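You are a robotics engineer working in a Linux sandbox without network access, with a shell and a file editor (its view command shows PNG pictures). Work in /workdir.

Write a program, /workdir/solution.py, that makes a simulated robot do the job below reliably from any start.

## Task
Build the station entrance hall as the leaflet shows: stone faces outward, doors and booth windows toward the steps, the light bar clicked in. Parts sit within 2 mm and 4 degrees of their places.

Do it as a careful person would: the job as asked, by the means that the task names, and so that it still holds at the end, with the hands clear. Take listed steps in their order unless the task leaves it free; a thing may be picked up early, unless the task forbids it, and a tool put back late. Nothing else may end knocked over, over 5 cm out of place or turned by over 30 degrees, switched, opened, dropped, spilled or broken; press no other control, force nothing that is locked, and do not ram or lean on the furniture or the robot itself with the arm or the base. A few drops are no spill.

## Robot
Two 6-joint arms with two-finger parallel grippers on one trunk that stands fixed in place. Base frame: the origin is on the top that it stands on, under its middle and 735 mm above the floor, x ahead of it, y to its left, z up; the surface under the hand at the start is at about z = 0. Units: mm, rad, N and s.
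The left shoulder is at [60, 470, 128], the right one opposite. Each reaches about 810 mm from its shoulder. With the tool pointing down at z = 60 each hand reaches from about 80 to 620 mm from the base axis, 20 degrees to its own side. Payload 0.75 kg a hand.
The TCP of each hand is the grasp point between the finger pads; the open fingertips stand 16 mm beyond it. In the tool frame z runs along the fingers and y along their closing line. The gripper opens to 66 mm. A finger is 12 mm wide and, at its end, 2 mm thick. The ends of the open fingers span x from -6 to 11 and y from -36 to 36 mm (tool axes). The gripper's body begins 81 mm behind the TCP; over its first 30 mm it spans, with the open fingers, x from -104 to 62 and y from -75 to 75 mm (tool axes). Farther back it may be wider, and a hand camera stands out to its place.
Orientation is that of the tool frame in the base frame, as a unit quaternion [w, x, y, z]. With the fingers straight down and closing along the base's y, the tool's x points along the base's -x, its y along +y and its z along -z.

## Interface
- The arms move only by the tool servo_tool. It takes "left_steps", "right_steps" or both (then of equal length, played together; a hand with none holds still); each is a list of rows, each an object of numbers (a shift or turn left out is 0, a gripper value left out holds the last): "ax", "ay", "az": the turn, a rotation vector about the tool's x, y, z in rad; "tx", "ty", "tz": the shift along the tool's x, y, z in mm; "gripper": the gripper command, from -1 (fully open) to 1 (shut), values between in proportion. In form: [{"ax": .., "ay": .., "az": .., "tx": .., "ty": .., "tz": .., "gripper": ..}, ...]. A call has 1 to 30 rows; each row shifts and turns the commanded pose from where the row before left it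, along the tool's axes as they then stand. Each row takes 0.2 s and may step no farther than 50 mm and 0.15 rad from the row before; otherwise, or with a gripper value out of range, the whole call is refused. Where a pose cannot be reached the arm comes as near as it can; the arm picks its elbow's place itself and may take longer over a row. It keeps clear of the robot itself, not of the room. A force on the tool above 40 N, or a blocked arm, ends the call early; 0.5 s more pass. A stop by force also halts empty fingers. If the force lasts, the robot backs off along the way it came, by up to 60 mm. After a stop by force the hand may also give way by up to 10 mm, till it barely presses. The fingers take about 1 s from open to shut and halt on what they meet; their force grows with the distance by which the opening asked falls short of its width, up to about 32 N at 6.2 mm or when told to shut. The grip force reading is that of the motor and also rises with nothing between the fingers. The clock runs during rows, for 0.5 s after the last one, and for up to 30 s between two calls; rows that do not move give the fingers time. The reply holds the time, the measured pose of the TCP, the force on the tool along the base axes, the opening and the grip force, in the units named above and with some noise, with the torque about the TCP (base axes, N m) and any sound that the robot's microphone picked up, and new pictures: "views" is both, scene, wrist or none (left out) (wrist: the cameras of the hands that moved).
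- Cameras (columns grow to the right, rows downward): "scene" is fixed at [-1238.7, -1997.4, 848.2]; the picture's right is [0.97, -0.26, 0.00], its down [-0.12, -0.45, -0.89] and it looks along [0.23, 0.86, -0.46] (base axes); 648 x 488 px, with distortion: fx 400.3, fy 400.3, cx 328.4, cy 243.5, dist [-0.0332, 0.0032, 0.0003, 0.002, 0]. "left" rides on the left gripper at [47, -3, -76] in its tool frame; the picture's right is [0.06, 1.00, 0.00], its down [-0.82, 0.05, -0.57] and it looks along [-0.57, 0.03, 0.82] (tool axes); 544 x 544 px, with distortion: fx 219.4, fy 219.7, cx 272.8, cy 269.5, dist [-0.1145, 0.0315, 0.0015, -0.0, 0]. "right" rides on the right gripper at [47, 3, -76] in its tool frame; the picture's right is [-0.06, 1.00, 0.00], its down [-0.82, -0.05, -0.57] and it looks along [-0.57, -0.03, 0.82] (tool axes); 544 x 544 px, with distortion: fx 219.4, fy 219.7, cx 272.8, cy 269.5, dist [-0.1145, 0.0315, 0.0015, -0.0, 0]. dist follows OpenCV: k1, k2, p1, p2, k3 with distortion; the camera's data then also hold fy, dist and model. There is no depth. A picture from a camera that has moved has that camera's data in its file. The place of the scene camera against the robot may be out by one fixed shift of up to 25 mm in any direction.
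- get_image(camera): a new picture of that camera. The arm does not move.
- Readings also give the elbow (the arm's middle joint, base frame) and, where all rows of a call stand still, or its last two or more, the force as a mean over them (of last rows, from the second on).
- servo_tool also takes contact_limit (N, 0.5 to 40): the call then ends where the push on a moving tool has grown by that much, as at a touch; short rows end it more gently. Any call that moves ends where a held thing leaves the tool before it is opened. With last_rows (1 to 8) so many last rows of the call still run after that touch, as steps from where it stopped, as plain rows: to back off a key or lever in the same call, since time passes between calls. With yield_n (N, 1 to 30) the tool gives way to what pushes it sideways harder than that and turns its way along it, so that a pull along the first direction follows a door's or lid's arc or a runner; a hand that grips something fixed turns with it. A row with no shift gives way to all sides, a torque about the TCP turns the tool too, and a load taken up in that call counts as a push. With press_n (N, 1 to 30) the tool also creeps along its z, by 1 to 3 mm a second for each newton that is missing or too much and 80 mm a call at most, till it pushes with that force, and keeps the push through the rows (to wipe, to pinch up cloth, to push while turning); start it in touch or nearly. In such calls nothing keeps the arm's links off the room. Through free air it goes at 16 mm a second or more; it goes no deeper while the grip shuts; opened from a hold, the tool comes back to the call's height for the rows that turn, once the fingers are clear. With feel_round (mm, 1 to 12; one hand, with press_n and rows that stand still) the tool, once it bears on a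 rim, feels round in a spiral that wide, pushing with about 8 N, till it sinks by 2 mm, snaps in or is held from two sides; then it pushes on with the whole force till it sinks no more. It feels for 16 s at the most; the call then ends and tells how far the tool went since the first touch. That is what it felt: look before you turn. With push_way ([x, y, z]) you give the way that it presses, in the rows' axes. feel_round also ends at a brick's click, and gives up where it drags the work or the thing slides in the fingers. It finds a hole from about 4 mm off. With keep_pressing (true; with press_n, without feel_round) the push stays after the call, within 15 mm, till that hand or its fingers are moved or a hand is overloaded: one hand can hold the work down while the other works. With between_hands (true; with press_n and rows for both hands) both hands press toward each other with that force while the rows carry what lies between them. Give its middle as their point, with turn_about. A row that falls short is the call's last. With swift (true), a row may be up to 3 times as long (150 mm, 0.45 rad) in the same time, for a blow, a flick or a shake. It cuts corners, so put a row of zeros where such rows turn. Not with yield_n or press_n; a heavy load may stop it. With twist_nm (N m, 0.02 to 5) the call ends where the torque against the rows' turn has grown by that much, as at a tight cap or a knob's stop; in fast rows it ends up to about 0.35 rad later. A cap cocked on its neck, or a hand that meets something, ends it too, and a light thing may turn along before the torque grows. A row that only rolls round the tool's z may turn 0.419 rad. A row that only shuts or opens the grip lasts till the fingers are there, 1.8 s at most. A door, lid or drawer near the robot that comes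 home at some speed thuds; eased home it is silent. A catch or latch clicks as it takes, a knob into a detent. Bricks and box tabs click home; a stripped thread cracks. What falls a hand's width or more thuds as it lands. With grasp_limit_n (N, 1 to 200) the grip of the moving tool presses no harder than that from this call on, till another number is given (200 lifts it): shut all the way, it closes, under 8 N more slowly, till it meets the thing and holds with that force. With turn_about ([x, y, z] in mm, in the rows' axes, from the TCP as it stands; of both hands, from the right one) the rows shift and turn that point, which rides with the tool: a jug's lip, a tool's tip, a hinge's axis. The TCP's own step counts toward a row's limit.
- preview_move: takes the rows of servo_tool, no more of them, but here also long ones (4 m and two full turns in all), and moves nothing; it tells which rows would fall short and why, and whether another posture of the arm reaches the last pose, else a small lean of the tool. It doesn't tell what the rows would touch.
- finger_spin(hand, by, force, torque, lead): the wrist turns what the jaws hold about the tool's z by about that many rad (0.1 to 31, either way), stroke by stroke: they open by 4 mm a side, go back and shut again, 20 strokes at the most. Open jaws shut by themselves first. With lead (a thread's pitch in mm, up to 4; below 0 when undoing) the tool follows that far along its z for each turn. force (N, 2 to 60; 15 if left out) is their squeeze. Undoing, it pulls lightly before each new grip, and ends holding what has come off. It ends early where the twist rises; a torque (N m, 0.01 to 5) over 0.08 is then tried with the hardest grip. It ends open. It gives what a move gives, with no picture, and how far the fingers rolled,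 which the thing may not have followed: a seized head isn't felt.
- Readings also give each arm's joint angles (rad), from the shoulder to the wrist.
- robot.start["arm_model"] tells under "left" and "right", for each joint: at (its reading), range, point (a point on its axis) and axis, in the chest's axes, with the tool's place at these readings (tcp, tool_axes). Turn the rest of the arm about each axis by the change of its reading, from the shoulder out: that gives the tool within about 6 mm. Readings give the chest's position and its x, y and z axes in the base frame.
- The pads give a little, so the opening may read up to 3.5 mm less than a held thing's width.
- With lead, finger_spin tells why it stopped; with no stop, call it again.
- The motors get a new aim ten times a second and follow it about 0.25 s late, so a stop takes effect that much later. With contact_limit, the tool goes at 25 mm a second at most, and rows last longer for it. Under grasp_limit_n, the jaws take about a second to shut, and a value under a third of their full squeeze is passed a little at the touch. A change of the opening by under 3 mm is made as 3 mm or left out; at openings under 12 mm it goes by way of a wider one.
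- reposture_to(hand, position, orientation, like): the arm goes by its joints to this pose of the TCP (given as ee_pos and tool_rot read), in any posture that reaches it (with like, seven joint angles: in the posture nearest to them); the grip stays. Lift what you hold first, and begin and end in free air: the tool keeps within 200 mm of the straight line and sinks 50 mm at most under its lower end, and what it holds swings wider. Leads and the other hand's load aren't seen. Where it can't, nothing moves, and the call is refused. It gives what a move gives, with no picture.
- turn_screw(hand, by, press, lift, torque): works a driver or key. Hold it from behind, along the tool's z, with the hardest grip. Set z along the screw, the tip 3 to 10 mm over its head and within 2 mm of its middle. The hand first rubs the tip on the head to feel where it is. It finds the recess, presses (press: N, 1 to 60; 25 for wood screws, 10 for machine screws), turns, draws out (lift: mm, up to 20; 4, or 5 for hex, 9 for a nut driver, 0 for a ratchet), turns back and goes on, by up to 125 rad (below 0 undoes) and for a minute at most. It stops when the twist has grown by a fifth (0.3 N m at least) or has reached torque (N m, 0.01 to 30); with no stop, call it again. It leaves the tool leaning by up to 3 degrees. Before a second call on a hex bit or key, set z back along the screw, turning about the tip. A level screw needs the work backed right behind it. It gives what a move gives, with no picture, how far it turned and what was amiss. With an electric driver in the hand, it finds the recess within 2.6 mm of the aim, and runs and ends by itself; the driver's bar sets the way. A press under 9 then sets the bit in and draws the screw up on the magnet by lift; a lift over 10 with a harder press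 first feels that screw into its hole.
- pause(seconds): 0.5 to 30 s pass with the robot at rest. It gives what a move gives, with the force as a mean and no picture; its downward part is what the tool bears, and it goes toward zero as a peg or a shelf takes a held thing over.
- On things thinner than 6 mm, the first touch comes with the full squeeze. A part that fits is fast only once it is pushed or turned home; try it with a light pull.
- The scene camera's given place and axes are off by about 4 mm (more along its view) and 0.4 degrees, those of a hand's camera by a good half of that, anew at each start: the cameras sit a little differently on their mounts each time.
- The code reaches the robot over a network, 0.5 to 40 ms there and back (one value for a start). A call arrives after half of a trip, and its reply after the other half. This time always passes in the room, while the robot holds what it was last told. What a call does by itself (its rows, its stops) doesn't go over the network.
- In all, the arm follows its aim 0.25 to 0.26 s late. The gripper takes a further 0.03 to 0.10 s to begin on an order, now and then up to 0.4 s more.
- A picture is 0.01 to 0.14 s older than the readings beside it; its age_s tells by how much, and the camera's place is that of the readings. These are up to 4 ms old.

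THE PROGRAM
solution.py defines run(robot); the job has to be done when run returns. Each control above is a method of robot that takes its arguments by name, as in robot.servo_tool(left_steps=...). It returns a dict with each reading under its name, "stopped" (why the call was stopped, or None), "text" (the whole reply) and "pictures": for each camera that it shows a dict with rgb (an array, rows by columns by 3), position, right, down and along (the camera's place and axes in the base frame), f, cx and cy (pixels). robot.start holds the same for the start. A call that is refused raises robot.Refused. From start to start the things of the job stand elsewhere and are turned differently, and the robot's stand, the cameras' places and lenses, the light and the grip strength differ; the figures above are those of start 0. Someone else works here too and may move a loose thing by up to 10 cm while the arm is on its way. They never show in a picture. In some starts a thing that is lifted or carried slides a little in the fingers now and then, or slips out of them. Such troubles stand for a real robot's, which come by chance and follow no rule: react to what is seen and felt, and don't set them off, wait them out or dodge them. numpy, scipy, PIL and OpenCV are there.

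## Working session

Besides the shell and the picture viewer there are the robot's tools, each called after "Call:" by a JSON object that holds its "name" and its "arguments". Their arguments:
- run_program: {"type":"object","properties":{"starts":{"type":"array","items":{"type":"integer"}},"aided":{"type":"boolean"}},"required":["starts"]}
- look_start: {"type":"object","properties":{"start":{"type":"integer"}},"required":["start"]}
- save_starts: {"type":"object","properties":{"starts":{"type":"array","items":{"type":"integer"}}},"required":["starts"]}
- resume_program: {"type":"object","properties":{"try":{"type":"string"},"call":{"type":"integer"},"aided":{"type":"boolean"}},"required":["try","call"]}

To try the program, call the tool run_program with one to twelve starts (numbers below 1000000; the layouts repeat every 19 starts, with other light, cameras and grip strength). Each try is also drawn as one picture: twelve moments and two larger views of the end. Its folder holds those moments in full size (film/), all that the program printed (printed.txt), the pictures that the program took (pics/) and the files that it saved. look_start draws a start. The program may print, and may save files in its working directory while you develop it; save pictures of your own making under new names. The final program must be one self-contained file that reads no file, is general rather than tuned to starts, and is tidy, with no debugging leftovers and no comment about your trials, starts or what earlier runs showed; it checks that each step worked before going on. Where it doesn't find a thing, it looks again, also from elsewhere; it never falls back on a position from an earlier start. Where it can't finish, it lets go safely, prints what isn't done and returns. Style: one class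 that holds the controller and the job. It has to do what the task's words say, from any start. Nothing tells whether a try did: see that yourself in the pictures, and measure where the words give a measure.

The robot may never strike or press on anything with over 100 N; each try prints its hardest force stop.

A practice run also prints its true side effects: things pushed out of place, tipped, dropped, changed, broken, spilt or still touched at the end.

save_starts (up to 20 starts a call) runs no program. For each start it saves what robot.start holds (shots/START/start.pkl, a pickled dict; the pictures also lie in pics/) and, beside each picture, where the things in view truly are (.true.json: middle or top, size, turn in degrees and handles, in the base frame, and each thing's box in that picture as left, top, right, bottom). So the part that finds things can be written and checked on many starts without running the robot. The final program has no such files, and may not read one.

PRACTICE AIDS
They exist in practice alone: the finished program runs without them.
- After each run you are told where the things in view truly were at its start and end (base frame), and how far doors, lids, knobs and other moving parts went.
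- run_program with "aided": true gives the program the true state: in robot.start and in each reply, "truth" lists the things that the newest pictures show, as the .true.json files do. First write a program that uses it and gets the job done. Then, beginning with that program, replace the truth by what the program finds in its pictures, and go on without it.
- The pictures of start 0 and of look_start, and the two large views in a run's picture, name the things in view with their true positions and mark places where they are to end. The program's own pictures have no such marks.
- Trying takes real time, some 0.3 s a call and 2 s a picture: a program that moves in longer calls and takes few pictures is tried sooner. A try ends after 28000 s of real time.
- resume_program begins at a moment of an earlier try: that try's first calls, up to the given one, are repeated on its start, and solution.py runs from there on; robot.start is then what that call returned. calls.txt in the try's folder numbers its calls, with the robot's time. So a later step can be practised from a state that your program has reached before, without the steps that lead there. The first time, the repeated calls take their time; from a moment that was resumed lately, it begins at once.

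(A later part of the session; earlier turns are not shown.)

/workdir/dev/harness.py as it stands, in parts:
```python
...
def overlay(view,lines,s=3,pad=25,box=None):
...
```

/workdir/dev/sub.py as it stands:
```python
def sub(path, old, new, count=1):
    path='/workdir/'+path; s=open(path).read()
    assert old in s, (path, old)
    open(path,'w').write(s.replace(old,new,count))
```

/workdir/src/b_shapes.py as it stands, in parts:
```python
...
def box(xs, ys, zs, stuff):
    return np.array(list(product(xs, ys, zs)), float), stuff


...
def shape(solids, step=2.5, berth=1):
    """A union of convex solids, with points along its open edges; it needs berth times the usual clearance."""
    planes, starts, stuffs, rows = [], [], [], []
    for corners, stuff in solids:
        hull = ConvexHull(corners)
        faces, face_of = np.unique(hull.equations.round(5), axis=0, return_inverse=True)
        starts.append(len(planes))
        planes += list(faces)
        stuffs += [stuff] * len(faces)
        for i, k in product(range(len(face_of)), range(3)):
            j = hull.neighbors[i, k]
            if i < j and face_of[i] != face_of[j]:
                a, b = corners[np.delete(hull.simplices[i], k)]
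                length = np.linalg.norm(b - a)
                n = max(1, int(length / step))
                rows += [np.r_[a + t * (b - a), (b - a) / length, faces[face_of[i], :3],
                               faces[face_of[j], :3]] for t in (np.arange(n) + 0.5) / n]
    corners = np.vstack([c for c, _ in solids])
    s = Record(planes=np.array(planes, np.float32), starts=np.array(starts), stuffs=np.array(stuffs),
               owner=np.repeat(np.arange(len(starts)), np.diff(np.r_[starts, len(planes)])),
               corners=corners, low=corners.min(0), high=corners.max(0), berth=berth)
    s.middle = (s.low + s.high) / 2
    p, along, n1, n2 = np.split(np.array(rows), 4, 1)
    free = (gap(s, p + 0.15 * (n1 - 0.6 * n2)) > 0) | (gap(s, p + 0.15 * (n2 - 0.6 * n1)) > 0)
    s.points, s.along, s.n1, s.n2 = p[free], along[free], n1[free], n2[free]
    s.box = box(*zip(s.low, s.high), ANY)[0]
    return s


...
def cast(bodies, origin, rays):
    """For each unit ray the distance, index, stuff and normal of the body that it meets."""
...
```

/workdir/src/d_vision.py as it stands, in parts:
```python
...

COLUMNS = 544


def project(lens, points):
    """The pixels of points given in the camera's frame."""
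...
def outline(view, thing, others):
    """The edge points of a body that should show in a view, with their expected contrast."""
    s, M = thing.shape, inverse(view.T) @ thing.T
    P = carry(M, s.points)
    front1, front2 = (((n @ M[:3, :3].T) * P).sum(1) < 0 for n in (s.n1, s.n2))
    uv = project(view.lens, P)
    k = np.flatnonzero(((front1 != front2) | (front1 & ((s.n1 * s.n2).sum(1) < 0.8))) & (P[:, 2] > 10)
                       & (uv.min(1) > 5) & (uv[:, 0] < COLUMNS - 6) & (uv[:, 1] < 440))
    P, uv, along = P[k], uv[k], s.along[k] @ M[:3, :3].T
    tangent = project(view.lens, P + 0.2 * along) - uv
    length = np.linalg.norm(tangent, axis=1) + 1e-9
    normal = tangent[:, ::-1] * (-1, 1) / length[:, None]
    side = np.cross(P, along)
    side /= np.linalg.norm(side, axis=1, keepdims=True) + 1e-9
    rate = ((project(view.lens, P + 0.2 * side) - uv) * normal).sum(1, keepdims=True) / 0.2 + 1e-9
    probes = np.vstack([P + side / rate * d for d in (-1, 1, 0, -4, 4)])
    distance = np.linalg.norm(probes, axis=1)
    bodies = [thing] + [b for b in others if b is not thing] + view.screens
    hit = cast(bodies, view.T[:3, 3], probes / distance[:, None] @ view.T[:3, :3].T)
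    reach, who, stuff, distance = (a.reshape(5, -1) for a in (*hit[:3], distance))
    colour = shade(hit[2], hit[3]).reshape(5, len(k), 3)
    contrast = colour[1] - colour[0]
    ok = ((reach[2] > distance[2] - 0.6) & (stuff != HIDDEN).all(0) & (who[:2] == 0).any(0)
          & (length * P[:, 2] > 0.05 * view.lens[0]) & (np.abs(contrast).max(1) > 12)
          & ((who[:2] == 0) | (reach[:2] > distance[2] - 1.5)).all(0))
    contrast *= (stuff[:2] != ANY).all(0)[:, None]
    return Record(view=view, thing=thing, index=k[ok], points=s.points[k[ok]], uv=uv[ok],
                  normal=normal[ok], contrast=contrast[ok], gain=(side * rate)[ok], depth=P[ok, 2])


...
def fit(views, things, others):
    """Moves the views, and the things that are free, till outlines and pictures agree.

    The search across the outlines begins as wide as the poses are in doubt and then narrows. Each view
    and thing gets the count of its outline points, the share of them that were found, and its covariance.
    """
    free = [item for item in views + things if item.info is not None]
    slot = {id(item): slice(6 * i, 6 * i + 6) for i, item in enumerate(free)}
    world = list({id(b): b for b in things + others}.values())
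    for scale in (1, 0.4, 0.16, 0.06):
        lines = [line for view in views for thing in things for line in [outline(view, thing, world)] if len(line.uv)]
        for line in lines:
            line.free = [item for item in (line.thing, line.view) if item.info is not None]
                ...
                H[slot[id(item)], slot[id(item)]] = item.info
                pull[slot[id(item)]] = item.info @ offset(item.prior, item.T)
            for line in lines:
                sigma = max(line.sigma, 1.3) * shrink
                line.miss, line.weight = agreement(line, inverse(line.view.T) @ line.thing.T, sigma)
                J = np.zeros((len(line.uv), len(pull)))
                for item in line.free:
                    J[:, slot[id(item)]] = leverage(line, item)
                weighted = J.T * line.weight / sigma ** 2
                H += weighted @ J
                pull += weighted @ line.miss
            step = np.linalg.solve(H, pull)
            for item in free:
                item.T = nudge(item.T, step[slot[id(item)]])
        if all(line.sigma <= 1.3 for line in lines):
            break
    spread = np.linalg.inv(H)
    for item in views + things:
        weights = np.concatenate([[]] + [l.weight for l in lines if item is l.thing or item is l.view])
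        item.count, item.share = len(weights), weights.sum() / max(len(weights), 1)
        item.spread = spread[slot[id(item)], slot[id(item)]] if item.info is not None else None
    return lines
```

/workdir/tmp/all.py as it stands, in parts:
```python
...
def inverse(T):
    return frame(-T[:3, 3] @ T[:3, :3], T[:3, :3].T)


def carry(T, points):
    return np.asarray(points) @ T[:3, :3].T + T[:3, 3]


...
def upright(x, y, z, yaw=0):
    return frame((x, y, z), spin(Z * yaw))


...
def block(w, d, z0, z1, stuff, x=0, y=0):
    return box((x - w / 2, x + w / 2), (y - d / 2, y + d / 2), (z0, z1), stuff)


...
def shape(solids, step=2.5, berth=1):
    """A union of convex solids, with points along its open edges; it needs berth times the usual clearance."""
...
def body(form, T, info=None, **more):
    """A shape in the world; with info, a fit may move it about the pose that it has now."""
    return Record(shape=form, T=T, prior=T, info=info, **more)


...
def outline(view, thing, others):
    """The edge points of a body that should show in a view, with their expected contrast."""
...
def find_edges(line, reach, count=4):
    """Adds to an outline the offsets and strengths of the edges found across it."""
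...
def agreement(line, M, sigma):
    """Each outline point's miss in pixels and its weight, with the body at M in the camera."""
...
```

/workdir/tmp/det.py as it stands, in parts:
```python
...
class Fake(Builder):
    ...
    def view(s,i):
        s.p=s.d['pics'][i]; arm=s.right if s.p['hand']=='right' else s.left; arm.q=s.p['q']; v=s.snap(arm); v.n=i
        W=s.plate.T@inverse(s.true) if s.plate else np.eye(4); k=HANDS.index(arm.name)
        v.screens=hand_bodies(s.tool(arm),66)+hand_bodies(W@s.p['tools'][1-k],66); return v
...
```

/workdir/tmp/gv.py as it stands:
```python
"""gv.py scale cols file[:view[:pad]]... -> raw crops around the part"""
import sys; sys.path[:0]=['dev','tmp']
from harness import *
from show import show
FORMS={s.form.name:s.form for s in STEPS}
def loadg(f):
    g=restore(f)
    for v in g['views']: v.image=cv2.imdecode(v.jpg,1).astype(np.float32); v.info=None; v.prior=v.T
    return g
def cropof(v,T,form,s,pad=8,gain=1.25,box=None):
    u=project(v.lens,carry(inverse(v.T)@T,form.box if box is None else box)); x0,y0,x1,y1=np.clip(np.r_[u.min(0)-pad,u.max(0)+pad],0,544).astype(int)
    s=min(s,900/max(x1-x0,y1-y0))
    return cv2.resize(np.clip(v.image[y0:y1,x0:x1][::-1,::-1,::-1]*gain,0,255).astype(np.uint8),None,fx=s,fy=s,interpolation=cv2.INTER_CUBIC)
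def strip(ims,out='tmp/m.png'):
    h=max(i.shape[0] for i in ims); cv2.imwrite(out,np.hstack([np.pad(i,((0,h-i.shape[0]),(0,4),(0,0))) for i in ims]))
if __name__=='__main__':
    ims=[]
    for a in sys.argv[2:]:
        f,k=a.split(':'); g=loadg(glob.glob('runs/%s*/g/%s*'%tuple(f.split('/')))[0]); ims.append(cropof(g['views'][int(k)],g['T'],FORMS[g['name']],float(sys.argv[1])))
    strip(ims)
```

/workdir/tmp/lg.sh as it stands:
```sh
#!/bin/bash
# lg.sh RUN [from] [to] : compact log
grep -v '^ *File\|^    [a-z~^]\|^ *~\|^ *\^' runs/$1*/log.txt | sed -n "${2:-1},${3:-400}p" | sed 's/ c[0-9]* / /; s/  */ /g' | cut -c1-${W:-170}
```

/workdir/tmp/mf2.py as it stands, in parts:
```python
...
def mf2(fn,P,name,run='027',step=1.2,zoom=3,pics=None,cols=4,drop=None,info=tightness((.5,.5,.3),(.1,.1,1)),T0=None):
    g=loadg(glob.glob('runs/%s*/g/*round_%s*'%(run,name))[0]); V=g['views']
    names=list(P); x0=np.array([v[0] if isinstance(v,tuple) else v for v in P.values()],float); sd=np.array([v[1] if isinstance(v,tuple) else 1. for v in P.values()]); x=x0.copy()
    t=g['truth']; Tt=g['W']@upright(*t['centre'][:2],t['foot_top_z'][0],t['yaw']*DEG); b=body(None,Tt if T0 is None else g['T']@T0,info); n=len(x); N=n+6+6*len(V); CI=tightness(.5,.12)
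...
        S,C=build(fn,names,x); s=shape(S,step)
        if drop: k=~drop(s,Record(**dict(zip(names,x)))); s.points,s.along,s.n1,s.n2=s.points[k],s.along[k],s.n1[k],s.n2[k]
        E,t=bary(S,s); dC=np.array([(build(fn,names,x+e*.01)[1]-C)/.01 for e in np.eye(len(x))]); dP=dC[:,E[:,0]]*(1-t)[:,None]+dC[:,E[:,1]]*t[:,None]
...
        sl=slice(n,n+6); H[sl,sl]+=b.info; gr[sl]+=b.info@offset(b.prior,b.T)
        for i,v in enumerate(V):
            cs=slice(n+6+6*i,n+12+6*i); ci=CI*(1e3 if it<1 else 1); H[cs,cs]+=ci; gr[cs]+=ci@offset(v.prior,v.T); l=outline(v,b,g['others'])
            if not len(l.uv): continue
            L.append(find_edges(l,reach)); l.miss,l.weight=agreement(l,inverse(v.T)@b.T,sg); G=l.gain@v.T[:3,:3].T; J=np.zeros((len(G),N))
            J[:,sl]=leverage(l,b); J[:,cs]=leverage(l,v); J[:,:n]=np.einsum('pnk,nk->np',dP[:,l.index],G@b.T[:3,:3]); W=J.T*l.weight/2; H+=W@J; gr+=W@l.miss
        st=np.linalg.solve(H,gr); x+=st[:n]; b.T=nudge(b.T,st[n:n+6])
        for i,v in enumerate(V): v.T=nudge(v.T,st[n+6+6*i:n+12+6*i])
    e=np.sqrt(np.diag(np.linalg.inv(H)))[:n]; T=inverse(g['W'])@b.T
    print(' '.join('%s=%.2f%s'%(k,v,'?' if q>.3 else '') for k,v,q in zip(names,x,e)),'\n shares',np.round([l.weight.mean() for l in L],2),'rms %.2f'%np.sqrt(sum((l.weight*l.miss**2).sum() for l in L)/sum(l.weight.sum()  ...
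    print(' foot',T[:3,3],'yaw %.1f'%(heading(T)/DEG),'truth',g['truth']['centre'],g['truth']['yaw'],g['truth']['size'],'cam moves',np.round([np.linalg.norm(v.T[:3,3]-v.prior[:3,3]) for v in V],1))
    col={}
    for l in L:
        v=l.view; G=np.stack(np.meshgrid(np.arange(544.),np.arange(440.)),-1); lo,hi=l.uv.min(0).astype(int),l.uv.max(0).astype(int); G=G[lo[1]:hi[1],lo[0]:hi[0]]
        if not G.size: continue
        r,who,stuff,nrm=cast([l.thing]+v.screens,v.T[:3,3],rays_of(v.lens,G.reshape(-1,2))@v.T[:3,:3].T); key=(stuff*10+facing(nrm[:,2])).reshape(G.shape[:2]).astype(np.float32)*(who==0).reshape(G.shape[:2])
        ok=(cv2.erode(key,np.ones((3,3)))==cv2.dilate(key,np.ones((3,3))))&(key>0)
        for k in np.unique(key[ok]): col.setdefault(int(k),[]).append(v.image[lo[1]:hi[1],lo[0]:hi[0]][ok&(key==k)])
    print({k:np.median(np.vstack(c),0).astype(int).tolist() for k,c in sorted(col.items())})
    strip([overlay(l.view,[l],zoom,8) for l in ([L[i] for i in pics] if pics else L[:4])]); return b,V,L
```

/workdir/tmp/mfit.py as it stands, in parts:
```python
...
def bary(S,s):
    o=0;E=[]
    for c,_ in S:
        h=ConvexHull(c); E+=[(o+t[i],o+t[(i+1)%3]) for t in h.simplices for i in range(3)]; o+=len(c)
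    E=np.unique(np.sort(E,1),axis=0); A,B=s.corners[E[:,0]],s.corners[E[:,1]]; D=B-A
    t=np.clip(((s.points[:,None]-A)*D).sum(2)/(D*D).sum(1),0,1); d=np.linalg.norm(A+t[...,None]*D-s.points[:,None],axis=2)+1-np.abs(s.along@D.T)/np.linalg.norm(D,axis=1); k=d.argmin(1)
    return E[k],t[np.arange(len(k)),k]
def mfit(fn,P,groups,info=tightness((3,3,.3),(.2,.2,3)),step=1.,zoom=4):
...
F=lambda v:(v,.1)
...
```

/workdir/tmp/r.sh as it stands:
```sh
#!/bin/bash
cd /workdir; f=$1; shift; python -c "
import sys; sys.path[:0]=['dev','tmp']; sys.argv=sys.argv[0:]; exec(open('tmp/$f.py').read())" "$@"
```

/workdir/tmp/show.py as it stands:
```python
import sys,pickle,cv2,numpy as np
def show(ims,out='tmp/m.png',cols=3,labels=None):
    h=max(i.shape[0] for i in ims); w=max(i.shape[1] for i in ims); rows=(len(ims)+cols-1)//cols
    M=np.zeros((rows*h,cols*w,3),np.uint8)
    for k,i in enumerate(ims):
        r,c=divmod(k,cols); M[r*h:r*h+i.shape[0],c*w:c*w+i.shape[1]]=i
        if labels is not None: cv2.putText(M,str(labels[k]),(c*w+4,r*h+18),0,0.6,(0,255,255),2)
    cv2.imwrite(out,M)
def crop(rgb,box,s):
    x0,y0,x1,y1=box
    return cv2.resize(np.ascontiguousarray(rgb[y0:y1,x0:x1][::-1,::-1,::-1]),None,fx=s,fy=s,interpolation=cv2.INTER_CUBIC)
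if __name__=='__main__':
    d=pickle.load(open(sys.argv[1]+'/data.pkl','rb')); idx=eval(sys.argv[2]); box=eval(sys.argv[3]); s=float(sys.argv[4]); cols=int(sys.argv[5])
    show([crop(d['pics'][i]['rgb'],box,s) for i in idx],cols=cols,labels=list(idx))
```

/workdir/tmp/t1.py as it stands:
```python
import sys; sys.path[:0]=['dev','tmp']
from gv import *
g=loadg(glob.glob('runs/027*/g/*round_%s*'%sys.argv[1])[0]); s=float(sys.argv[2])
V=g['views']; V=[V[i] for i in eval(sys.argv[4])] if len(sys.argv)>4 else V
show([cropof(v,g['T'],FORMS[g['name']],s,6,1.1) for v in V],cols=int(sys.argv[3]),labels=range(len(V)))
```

View /workdir/tmp/m.png

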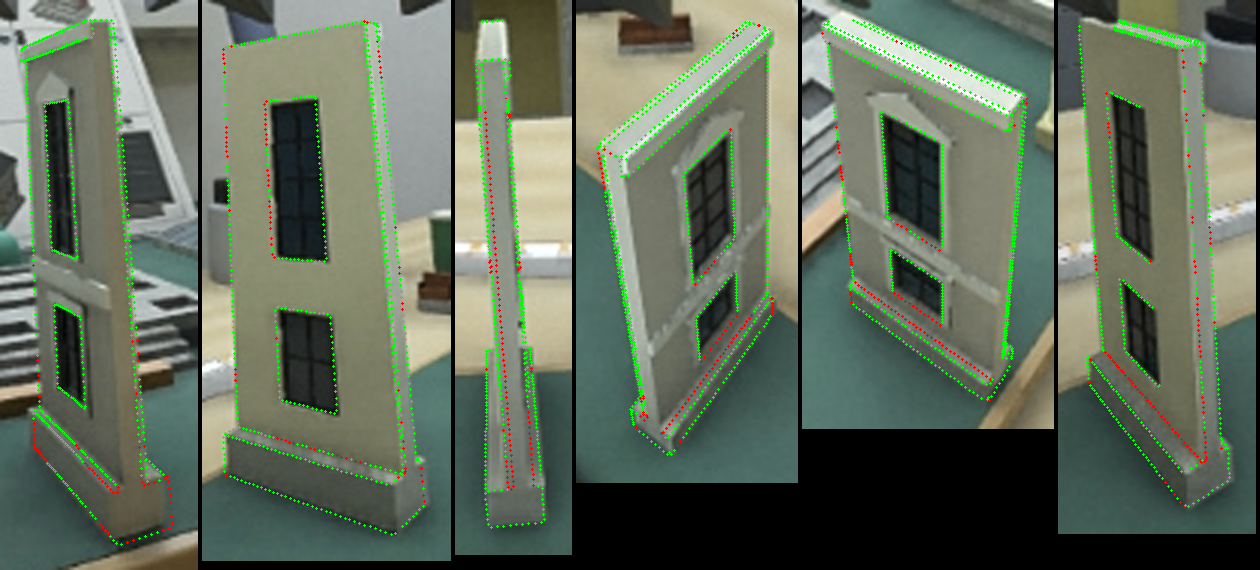

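```bash
cd /workdir; cat > tmp/t2.py <<'E'
from mf2 import *
COLOURS[PAVING]=(130,137,122)
def m(p):
    S=[block(p.L,p.D,0,p.ph,PAVING),box((-p.l,p.l),(-p.t,p.t),(p.ph,p.H),STONE),box((-p.l,p.l),(p.c,0),(p.ch,p.H),STONE)]
    for z0,z1,y0,y1 in((p.u0,p.u1,p.U0,p.U1),(p.l0,p.l1,p.L0,p.L1)):
        S+=[box((-p.w,p.w),(0,p.t+p.wb),(z0,z1),GLASS),box((-p.W,p.W),(-p.t-p.wf,0),(y0,y1),GLASS)]
    return S
b,V,L=mf2(m,dict(L=F(46),D=F(12),H=F(100),ph=9,l=F(23),t=3,c=-4,ch=96,u0=48,u1=84.5,l0=17,l1=37,U0=48,U1=84.5,L0=17,L1=37,w=8.15,W=8.15,wb=(.3,.15),wf=(.3,.15)),'side',pics=[1,2,5,6,9,10,12],zoom=4)
E
sed -i 's/CI=tightness(.5,.12)/CI=tightness(.9,.15)/' tmp/mf2.py; tmp/r.sh t2
```

```text
L=46.09 D=12.05 H=99.89 ph=8.24 l=23.06 t=2.86 c=-3.33 ch=95.82? u0=48.00? u1=84.50? l0=17.00? l1=37.00? U0=48.23 U1=83.65 L0=17.37 L1=35.94 w=8.15? W=8.04 wb=0.30 wf=0.29 
 shares [0.71 0.82 0.72 0.76 0.76 0.77 0.71 0.7  0.75 0.8  0.81 0.67 0.75 0.82 0.78 0.84] rms 0.33
 foot [ 218.58 -212.82    9.19] yaw -177.0 truth [219.0, -213.0, 59.0] -177.0 [46.0, 12.0, 100.0] cam moves [0.7 0.8 0.7 0.7 0.8 0.2 0.7 0.5 0.5 0.6 1.  1.2 0.7 0.6 0.7 0.5]
{50: [80, 85, 74], 52: [115, 121, 112], 70: [125, 127, 107], 72: [206, 216, 203], 150: [26, 31, 30]}
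```

View /workdir/tmp/m.png

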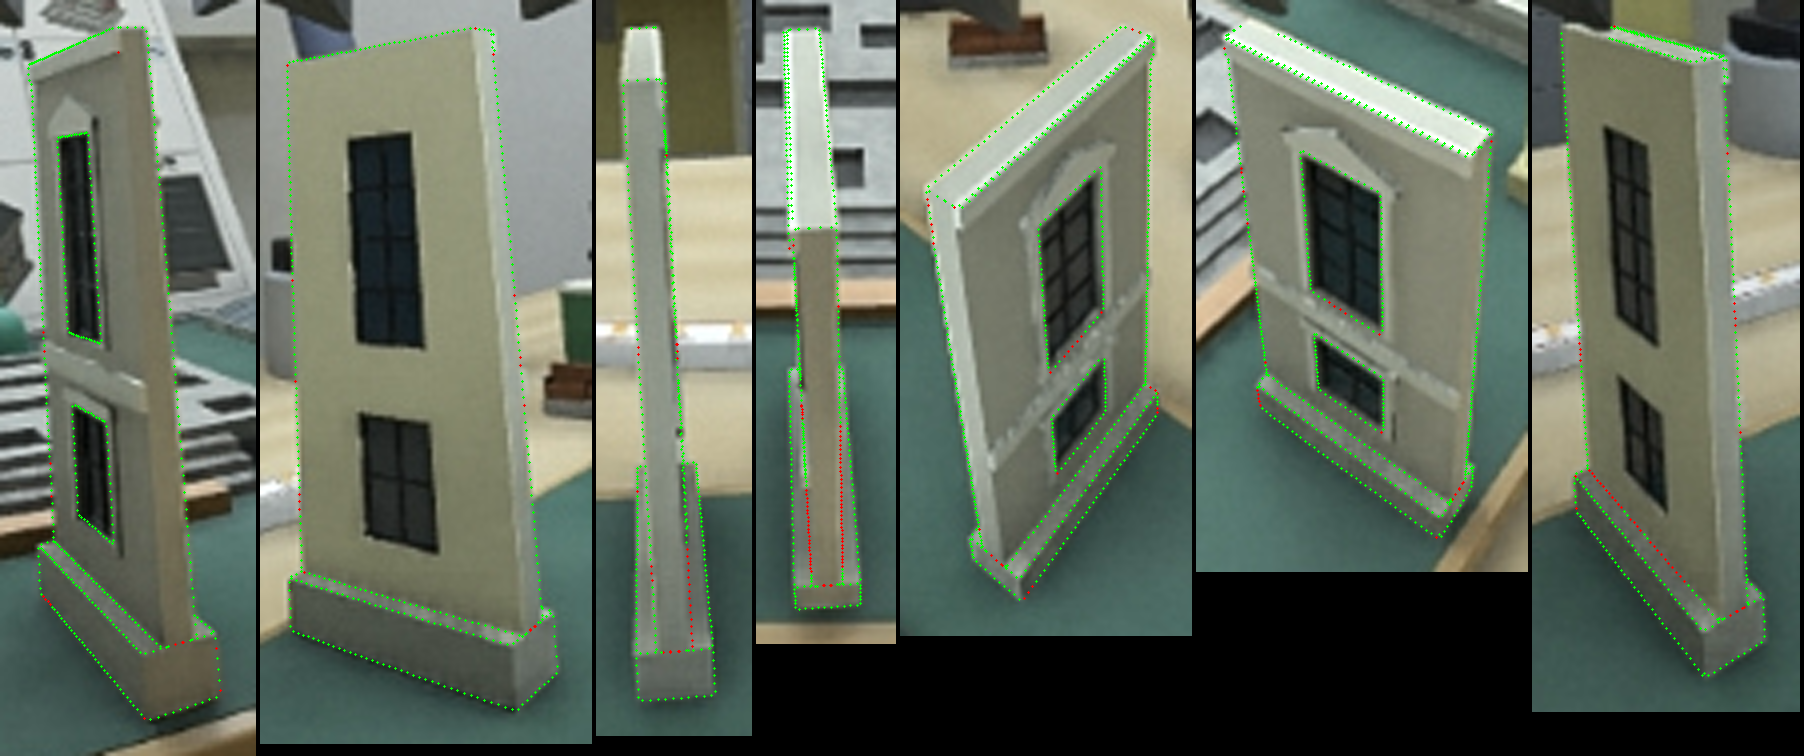

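```bash
cd /workdir; cat >> tmp/t2.py <<'E'
s=b.shape; k=(s.points[:,1]>2.9)&(s.points[:,2]>10); print(k.sum(), s.points[k][:3]); l=L[2]; print((l.points[:,1]>2.9).sum())
v=l.view; M=inverse(v.T)@b.T; P=carry(M,s.points[k]); print([(((n[k]@M[:3,:3].T)*P).sum(1)<0).sum() for n in(s.n1,s.n2)]); print(carry(inverse(b.T),v.T[:3,3]))
print(carry(inverse(b.T),np.array([w.T[:3,3] for w in V])).round())
E
tmp/r.sh t2 | tail -24
```

```text
L=46.09 D=12.05 H=99.89 ph=8.24 l=23.06 t=2.86 c=-3.33 ch=95.82? u0=48.00? u1=84.50? l0=17.00? l1=37.00? U0=48.23 U1=83.65 L0=17.37 L1=35.94 w=8.15? W=8.04 wb=0.30 wf=0.29 
 shares [0.71 0.82 0.72 0.76 0.76 0.77 0.71 0.7  0.75 0.8  0.81 0.67 0.75 0.82 0.78 0.84] rms 0.33
 foot [ 218.58 -212.82    9.19] yaw -177.0 truth [219.0, -213.0, 59.0] -177.0 [46.0, 12.0, 100.0] cam moves [0.7 0.8 0.7 0.7 0.8 0.2 0.7 0.5 0.5 0.6 1.  1.2 0.7 0.6 0.7 0.5]
{50: [80, 85, 74], 52: [115, 121, 112], 70: [125, 127, 107], 72: [206, 216, 203], 150: [26, 31, 30]}
0 []
91
[np.int64(0), np.int64(0)]
[-108.23  128.9    74.72]
[[ -28.   16.  220.]
 [ 159.  -64.   76.]
 [-108.  129.   75.]
 [  79.  129.  129.]
 [  28. -154.  130.]
 [-150.   -2.  128.]
 [ 106.   -1.  185.]
 [ 159.   58.   75.]
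 [ -22.  147.  130.]
 [ -79.  -67.  185.]
 [  65.  -82.  188.]
 [  18.   99.  185.]
 [-132.   74.  129.]
 [-111. -139.  138.]
 [ -24. -165.  270.]
 [ -58. -170.  146.]]
```

```bash
cd /workdir; cat > tmp/t3.py <<'E'
from mf2 import *
S=[box((-23,23),(-2.86,2.86),(8,100),STONE),box((-8,8),(0,3.16),(48,84),GLASS),box((-8,8),(-3.15,0),(48,84),GLASS)]
s=shape(S,1.2); print((s.points[:,1]>2.9).sum(),(s.points[:,1]<-2.9).sum())
E
tmp/r.sh t3; cat tmp/t2.py | head -8
```

```text
86 86
from mf2 import *
COLOURS[PAVING]=(130,137,122)
def m(p):
    S=[block(p.L,p.D,0,p.ph,PAVING),box((-p.l,p.l),(-p.t,p.t),(p.ph,p.H),STONE),box((-p.l,p.l),(p.c,0),(p.ch,p.H),STONE)]
    for z0,z1,y0,y1 in((p.u0,p.u1,p.U0,p.U1),(p.l0,p.l1,p.L0,p.L1)):
        S+=[box((-p.w,p.w),(0,p.t+p.wb),(z0,z1),GLASS),box((-p.W,p.W),(-p.t-p.wf,0),(y0,y1),GLASS)]
    return S
b,V,L=mf2(m,dict(L=F(46),D=F(12),H=F(100),ph=9,l=F(23),t=3,c=-4,ch=96,u0=48,u1=84.5,l0=17,l1=37,U0=48,U1=84.5,L0=17,L1=37,w=8.15,W=8.15,wb=(.3,.15),wf=(.3,.15)),'side',pics=[1,2,5,6,9,10,12],zoom=4)
```

```bash
cd /workdir; cat > tmp/t3.py <<'E'
exec(''.join(open('tmp/t2.py').readlines()[:7]))
P=dict(L=46,D=12,H=100,ph=9,l=23,t=3,c=-4,ch=96,u0=48,u1=84.5,l0=17,l1=37,U0=48,U1=84.5,L0=17,L1=37,w=8.15,W=8.15,wb=.3,wf=.3)
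S=m(Record(**P)); print([(c.min(0),c.max(0)) for c,_ in S][3]); s=shape(S,1.2); print(((s.points[:,1]>3.1)&(s.points[:,2]>10)).sum(),((s.points[:,1]<-3.1)&(s.points[:,2]>10)).sum())
E
tmp/r.sh t3; sed -n 8,13p tmp/mf2.py | cut -c1-250
```

```text
(array([-8.15,  0.  , 48.  ]), array([ 8.15,  3.3 , 84.5 ]))
144 230
    t=g['truth']; Tt=g['W']@upright(*t['centre'][:2],t['foot_top_z'][0],t['yaw']*DEG); b=body(None,Tt if T0 is None else g['T']@T0,info); n=len(x); N=n+6+6*len(V); CI=tightness(.9,.15)
    for it,(reach,sg) in enumerate([(6,3),(6,2.5),(4,2),(4,1.5),(4,1.2),(4,1.2),(4,1.5),(4,1.2),(3,1),(3,.8),(3,.7),(3,.6),(3,.6)]):
        S,C=build(fn,names,x); s=shape(S,step)
        if drop: k=~drop(s,Record(**dict(zip(names,x)))); s.points,s.along,s.n1,s.n2=s.points[k],s.along[k],s.n1[k],s.n2[k]
        E,t=bary(S,s); dC=np.array([(build(fn,names,x+e*.01)[1]-C)/.01 for e in np.eye(len(x))]); dP=dC[:,E[:,0]]*(1-t)[:,None]+dC[:,E[:,1]]*t[:,None]
        H=np.zeros((N,N)); gr=np.zeros(N); w0=1/sd**2*(1e4 if it<5 else 1); H[:n,:n]=np.diag(w0); gr[:n]=(x0-x)*w0; L=[]; b.shape=s
```

```bash
cd /workdir; cat > tmp/t3.py <<'E'
exec(''.join(open('tmp/t2.py').readlines()[:8]))
s=b.shape; print(s.corners.reshape(-1,8,3)[:,[0,7]].reshape(-1,6)); print(np.unique(s.points[:,1].round(1),return_counts=True))
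E
tmp/r.sh t3 | tail -11
```

```text
 shares [0.71 0.82 0.72 0.76 0.76 0.77 0.71 0.7  0.75 0.8  0.81 0.67 0.75 0.82 0.78 0.84] rms 0.33
 foot [ 218.58 -212.82    9.19] yaw -177.0 truth [219.0, -213.0, 59.0] -177.0 [46.0, 12.0, 100.0] cam moves [0.7 0.8 0.7 0.7 0.8 0.2 0.7 0.5 0.5 0.6 1.  1.2 0.7 0.6 0.7 0.5]
{50: [80, 85, 74], 52: [115, 121, 112], 70: [125, 127, 107], 72: [206, 216, 203], 150: [26, 31, 30]}
[[-23.04  -6.02   0.    23.04   6.02   8.23]
 [-23.08  -2.83   8.23  23.08   2.83  99.89]
 [-23.08  -3.35  95.84  23.08   0.    99.89]
 [ -8.09   0.    47.73   8.09   2.68  83.86]
 [ -8.04  -3.14  48.25   8.04   0.    83.65]
 [ -8.09   0.    16.75   8.09   2.68  36.56]
 [ -8.04  -3.14  17.37   8.04   0.    35.94]]
(array([-6. , -5.4, -4.2, -3.3, -3.1, -3. , -2.8, -2.5, -2.1, -1.8, -0.8, -0.7, -0.6,  0. ,  0.6,  0.7,  1.8,  2.1,  2.8,  3. ,  4.2,  5.4,  6. ]), array([ 88,   4,   4,  82, 140,   4, 228,   4,   4,   4,   4,   4,   4,  44,   4,   4,   4,   4, 228,   4,   4,   4,  88]))
```

```bash
cd /workdir; cat > tmp/t3.py <<'E'
from gv import *
ims=[]
for f in ('027/0404','027/0413'):
    g=loadg(glob.glob('runs/%s*/g/%s*'%tuple(f.split('/')))[0]); form=FORMS[g['name']]; v=g['views'][0]; t=g['truth']
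    ims.append(cropof(v,g['T'],form,4,25,1.0))
    for T in (g['T'],g['T']@upright(0,0,0,(1.8 if '404' in f else 3)*DEG)):
        b=body(form,T); l=find_edges(outline(v,b,g['others']),3); l.miss,l.weight=agreement(l,inverse(v.T)@T,.8); ims.append(overlay(v,[l],4,25)); print(l.weight.mean())
strip(ims)
E
tmp/r.sh t3
```

```text
0.7779856230988408
0.6331107706027618
0.566059585285625
0.5268495038634395
```

View /workdir/tmp/m.png

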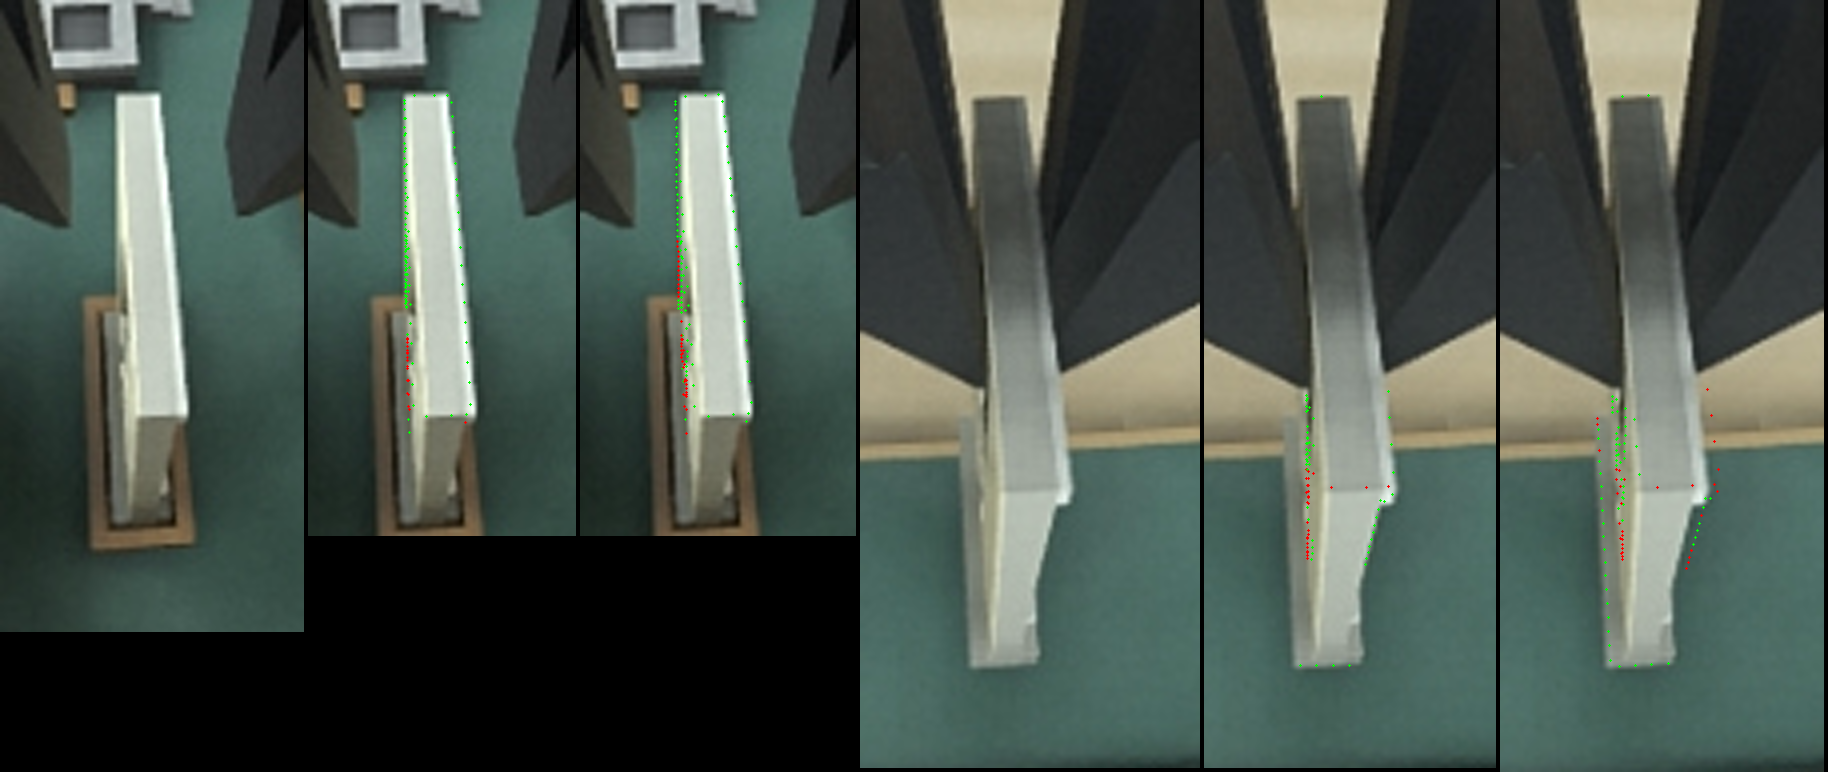

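```bash
cd /workdir
tmp/r.sh t1 door 2 4 "[1,2,3,4,5,7,9,13]"
```

```text
(no output)
```

View /workdir/tmp/m.png

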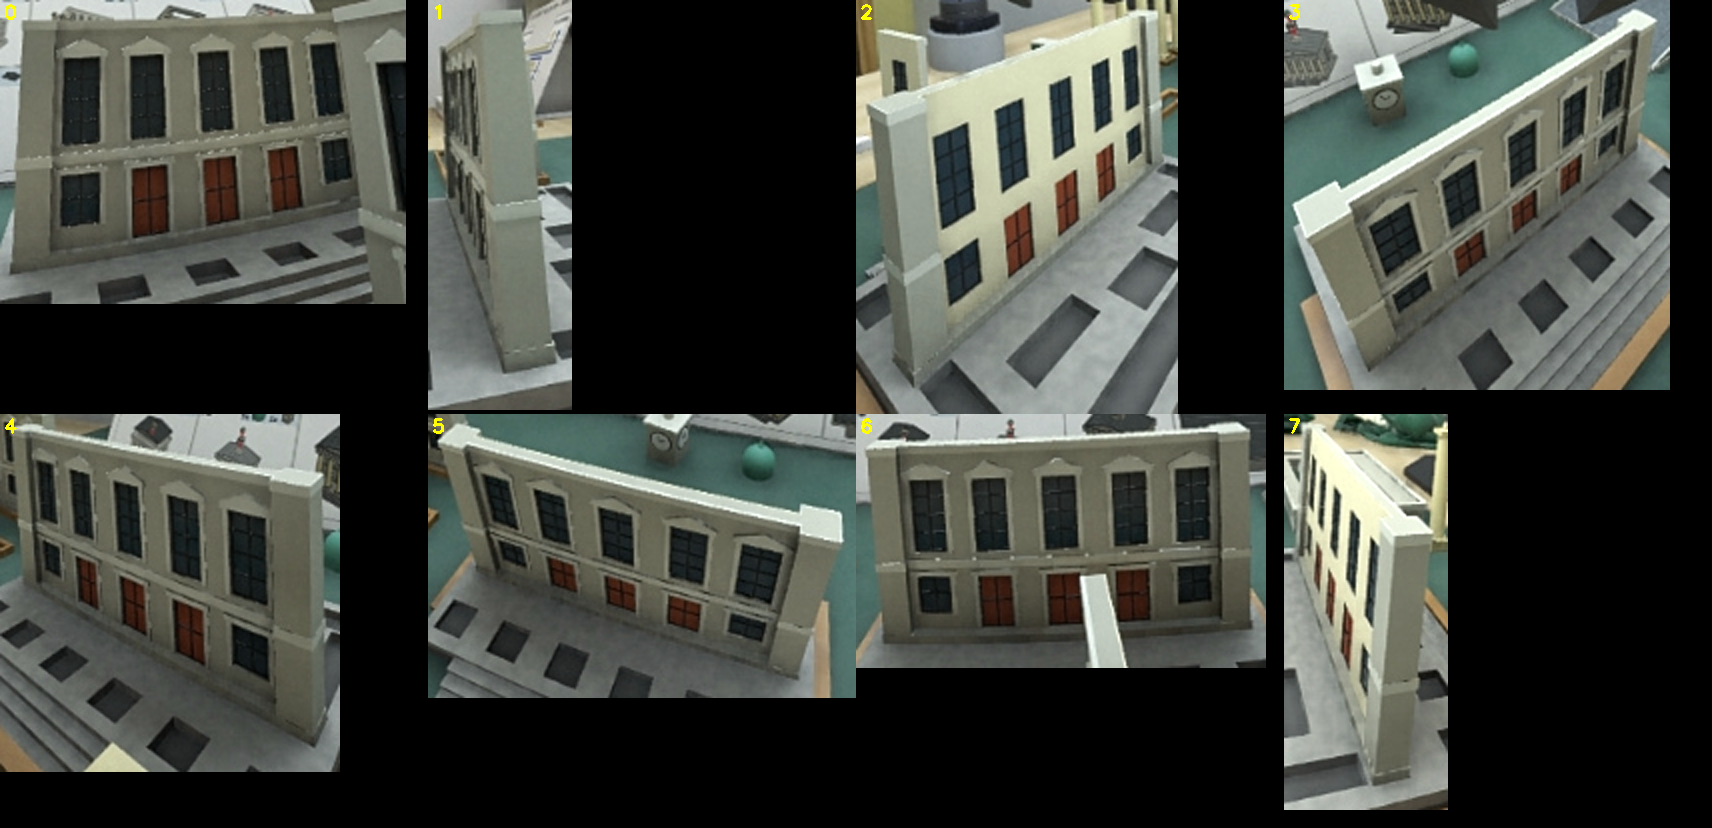

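```bash
cd /workdir; python - <<'E'
import sys; sys.path.insert(0,'dev')
from sub import sub
sub('src/b_shapes.py','''                rows += [np.r_[a + t * (b - a), (b - a) / length, faces''','''                rows += [np.r_[a + t * (b - a), (b - a) / n, faces''')
sub('src/d_vision.py','''    tangent = project(view.lens, P + 0.2 * along) - uv
''','''    tangent = (project(view.lens, P + 0.1 * along) - uv) / 0.1
''')
sub('src/d_vision.py','''    hit = cast(bodies, view.T[:3, 3], probes / distance[:, None] @ view.T[:3, :3].T)
    reach, who, stuff, distance = (a.reshape(5, -1) for a in (*hit[:3], distance))
''','''    rays = probes / distance[:, None] @ view.T[:3, :3].T
    hit = cast(bodies, view.T[:3, 3], rays)
    reach, who, stuff, distance, slant = (a.reshape(5, -1) for a in (*hit[:3], distance, -(rays * hit[3]).sum(1)))
''')
sub('src/d_vision.py','''          & (length * P[:, 2] > 0.05 * view.lens[0]) & (np.abs(contrast).max(1) > 12)
''','''          & ((who[:2] != 0).any(0) | (slant[:2] > 0.2).all(0)) & (length > 0.2) & (np.abs(contrast).max(1) > 12)
''')
sub('src/d_vision.py','''gain=(side * rate)[ok], depth=P[ok, 2])''','''gain=(side * rate)[ok], depth=P[ok, 2],
                  span=np.minimum(length[ok], SPAN) / SPAN)''')
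sub('src/d_vision.py','''COLUMNS = 544
''','''COLUMNS = 544
SPAN = 8.0  # so many pixels along an edge count as one measurement
''')
sub('src/d_vision.py','''                weighted = J.T * line.weight / sigma ** 2
''','''                weighted = J.T * line.span * line.weight / sigma ** 2
''')
sub('src/d_vision.py','''        weights = np.concatenate([[]] + [l.weight for l in lines if item is l.thing or item is l.view])
        item.count, item.share = len(weights), weights.sum() / max(len(weights), 1)
''','''        own = [line for line in lines if item is line.thing or item is line.view]
        item.count = sum(line.span.sum() for line in own)
        item.share = sum(line.span @ line.weight for line in own) / max(item.count, 1)
''')
sub('src/d_vision.py','Each view\n    and thing gets the count of its outline points, the share of them that were found, and its covariance.','Each view\n    and thing gets the count of its measurements, the share of them that were found, and its covariance.')
sub('tmp/mfit.py',"np.abs(s.along@D.T)/","np.abs(s.along@D.T)/np.linalg.norm(s.along,axis=1)[:,None]/")
sub('tmp/mf2.py',"W=J.T*l.weight/2;","W=J.T*l.weight*l.span*2;")
sub('tmp/mf2.py',"t['foot_top_z'][0],","t['foot_top_z'][0],")
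E
grep -n "\.count" src/*.py | cut -c1-160
cat > tmp/t2.py <<'E'
from mf2 import *
def m(p):
    S=[block(p.L,p.D,0,p.ph,PAVING),box((-80,80),(-p.t,p.t),(p.ph,p.H),STONE),box((-80,80),(p.c,0),(96,p.H),STONE)]
    for s in(-1,1): S+=[block(p.pw,p.pd,p.ph,p.ch,STONE,x=s*p.px),block(p.cw,p.cd,p.ch,p.H,STONE,x=s*p.px)]
    for k in range(-2,3):
        for z0,z1,st in((p.u0,p.u1,GLASS),(p.l0,p.l1,GLASS) if abs(k)==2 else (p.d0,p.l1,RED)):
            S+=[block(p.w,2*p.t+.2,z0,z1,st,x=k*p.bay)]
    return S
b,V,L=mf2(m,dict(L=F(174),D=F(14),H=F(100),ph=8.2,t=2.9,c=-3.7,ch=96,pw=13.3,pd=13.3,cw=14,cd=14,px=80,u0=48,u1=83.8,l0=17,l1=36.3,d0=9,w=16.2,bay=30.6),'door',pics=[2,3,5,13],zoom=3,step=2)
E
tmp/r.sh t2
```

```text
src/d_vision.py:138:        item.count = sum(line.span.sum() for line in own)
src/d_vision.py:139:        item.share = sum(line.span @ line.weight for line in own) / max(item.count, 1)
src/g_find.py:92:        return view.share > (0.7 if doubt > 1.2 * DEG else 0.6) and view.count > 100
src/i_handle.py:122:            if learn and view.count > 200 and view.share > 0.55:
L=174.04 D=14.29 H=99.98 ph=9.27 t=3.07 c=-3.27 ch=95.99? pw=13.91 pd=13.23 cw=14.63 cd=14.17 px=79.79 u0=48.65 u1=83.91 l0=17.81 l1=36.69 d0=10.09 w=16.17 bay=30.73 
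 shares [0.75 0.75 0.82 0.76 0.76 0.78 0.81 0.72 0.8  0.77 0.77 0.73 0.79 0.77 0.77 0.81] rms 0.43
 foot [ 337.88 -199.9    16.16] yaw -90.0 truth [338.0, -200.0, 66.0] -90.0 [174.0, 14.0, 100.0] cam moves [0.8 0.7 0.5 0.3 0.6 0.2 0.5 0.4 0.3 0.1 1.5 0.7 0.6 0.7 0.8 0.3]
{50: [67, 68, 63], 52: [85, 87, 80], 70: [104, 105, 90], 72: [220, 229, 215], 150: [26, 31, 29], 190: [53, 29, 19]}
```

View /workdir/tmp/m.png

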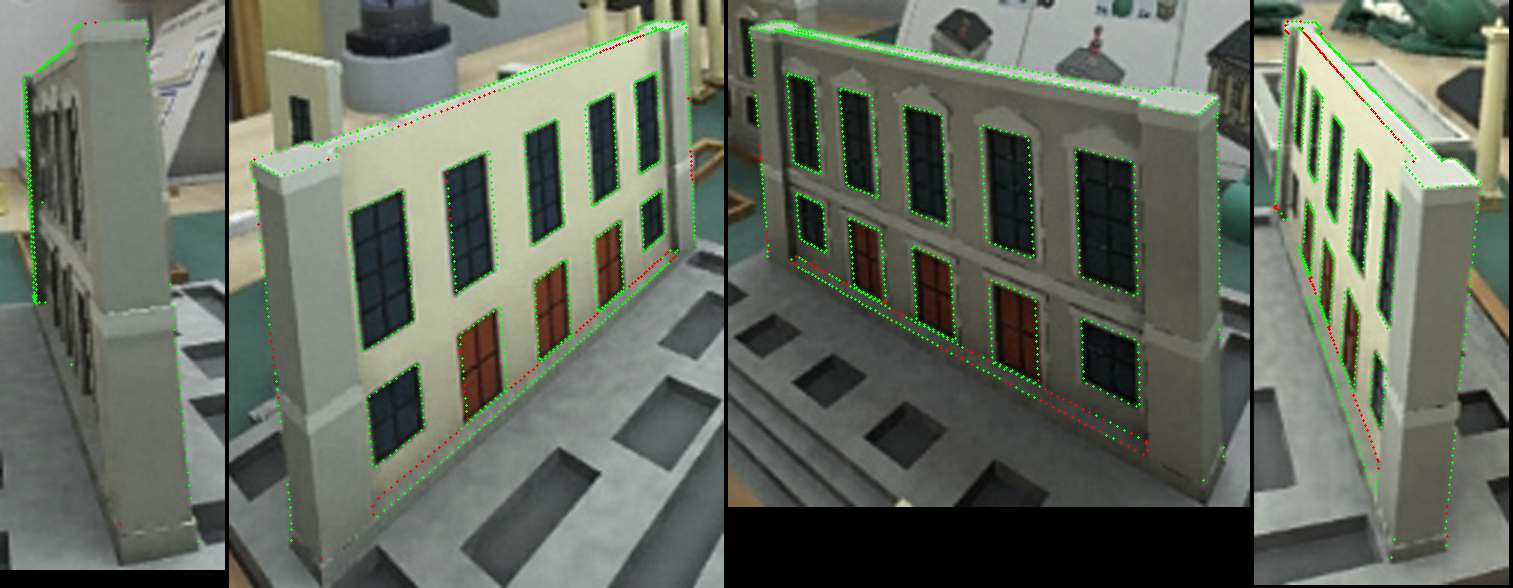

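```bash
cd /workdir; cat > tmp/t2.py <<'E'
from mf2 import *
def m(p):
    S=[block(p.L,p.D,0,p.ph,PAVING),box((-80,80),(-p.t,p.t),(p.ph,p.H),STONE),box((-80,80),(p.c,0),(96,p.H),STONE)]
    for s in(-1,1): S+=[block(p.pw,p.pd,p.ph,96,STONE,x=s*p.px),block(p.cw,p.cd,96,p.H,STONE,x=s*p.px)]
    for k in range(-2,3):
        x=(0,p.b1,p.b2)[abs(k)]*np.sign(k)
        for z0,z1,st,w in((p.u0,p.u1,GLASS,p.w),(p.l0,p.l1,GLASS,p.w) if abs(k)==2 else (p.d0,p.d1,RED,p.dw)):
            S+=[box((x-w/2,x+w/2),(0,p.t+.1),(z0,z1),st),box((x-(w+p.ow)/2,x+(w+p.ow)/2),(-p.t-.3,0),(z0+p.o0,z1+p.o1),st)]
    return S
b,V,L=mf2(m,dict(L=F(174),D=F(14),H=F(100),ph=8.2,t=2.9,c=-3.7,pw=13.3,pd=13.3,cw=14,cd=14,px=80,u0=48,u1=83.8,l0=17,l1=36.3,d0=9,d1=36.3,w=16.2,dw=16.2,b1=30.,b2=61.2,ow=0,o0=.5,o1=-.3),'door',pics=[3,5],zoom=4,step=2)
E
tmp/r.sh t2
```

```text
L=174.04 D=14.29 H=99.96 ph=9.19 t=3.05 c=-3.32 pw=13.80 pd=13.30 cw=14.61 cd=14.19 px=79.78 u0=48.58 u1=84.34 l0=17.74 l1=37.09 d0=10.00 d1=37.12 w=16.14 dw=16.24 b1=32.03 b2=61.07 ow=-0.02 o0=0.16 o1=-0.46 
 shares [0.75 0.82 0.81 0.79 0.81 0.82 0.76 0.78 0.81 0.83 0.77 0.77 0.83 0.77 0.8  0.81] rms 0.30
 foot [ 337.93 -199.93   16.15] yaw -90.0 truth [338.0, -200.0, 66.0] -90.0 [174.0, 14.0, 100.0] cam moves [0.9 0.4 0.3 0.4 0.6 0.3 0.4 0.5 0.2 0.2 1.3 0.7 0.6 0.7 0.8 0.3]
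{50: [66, 68, 62], 52: [85, 87, 80], 70: [104, 105, 90], 72: [220, 229, 215], 150: [25, 30, 29], 190: [53, 28, 18]}
```

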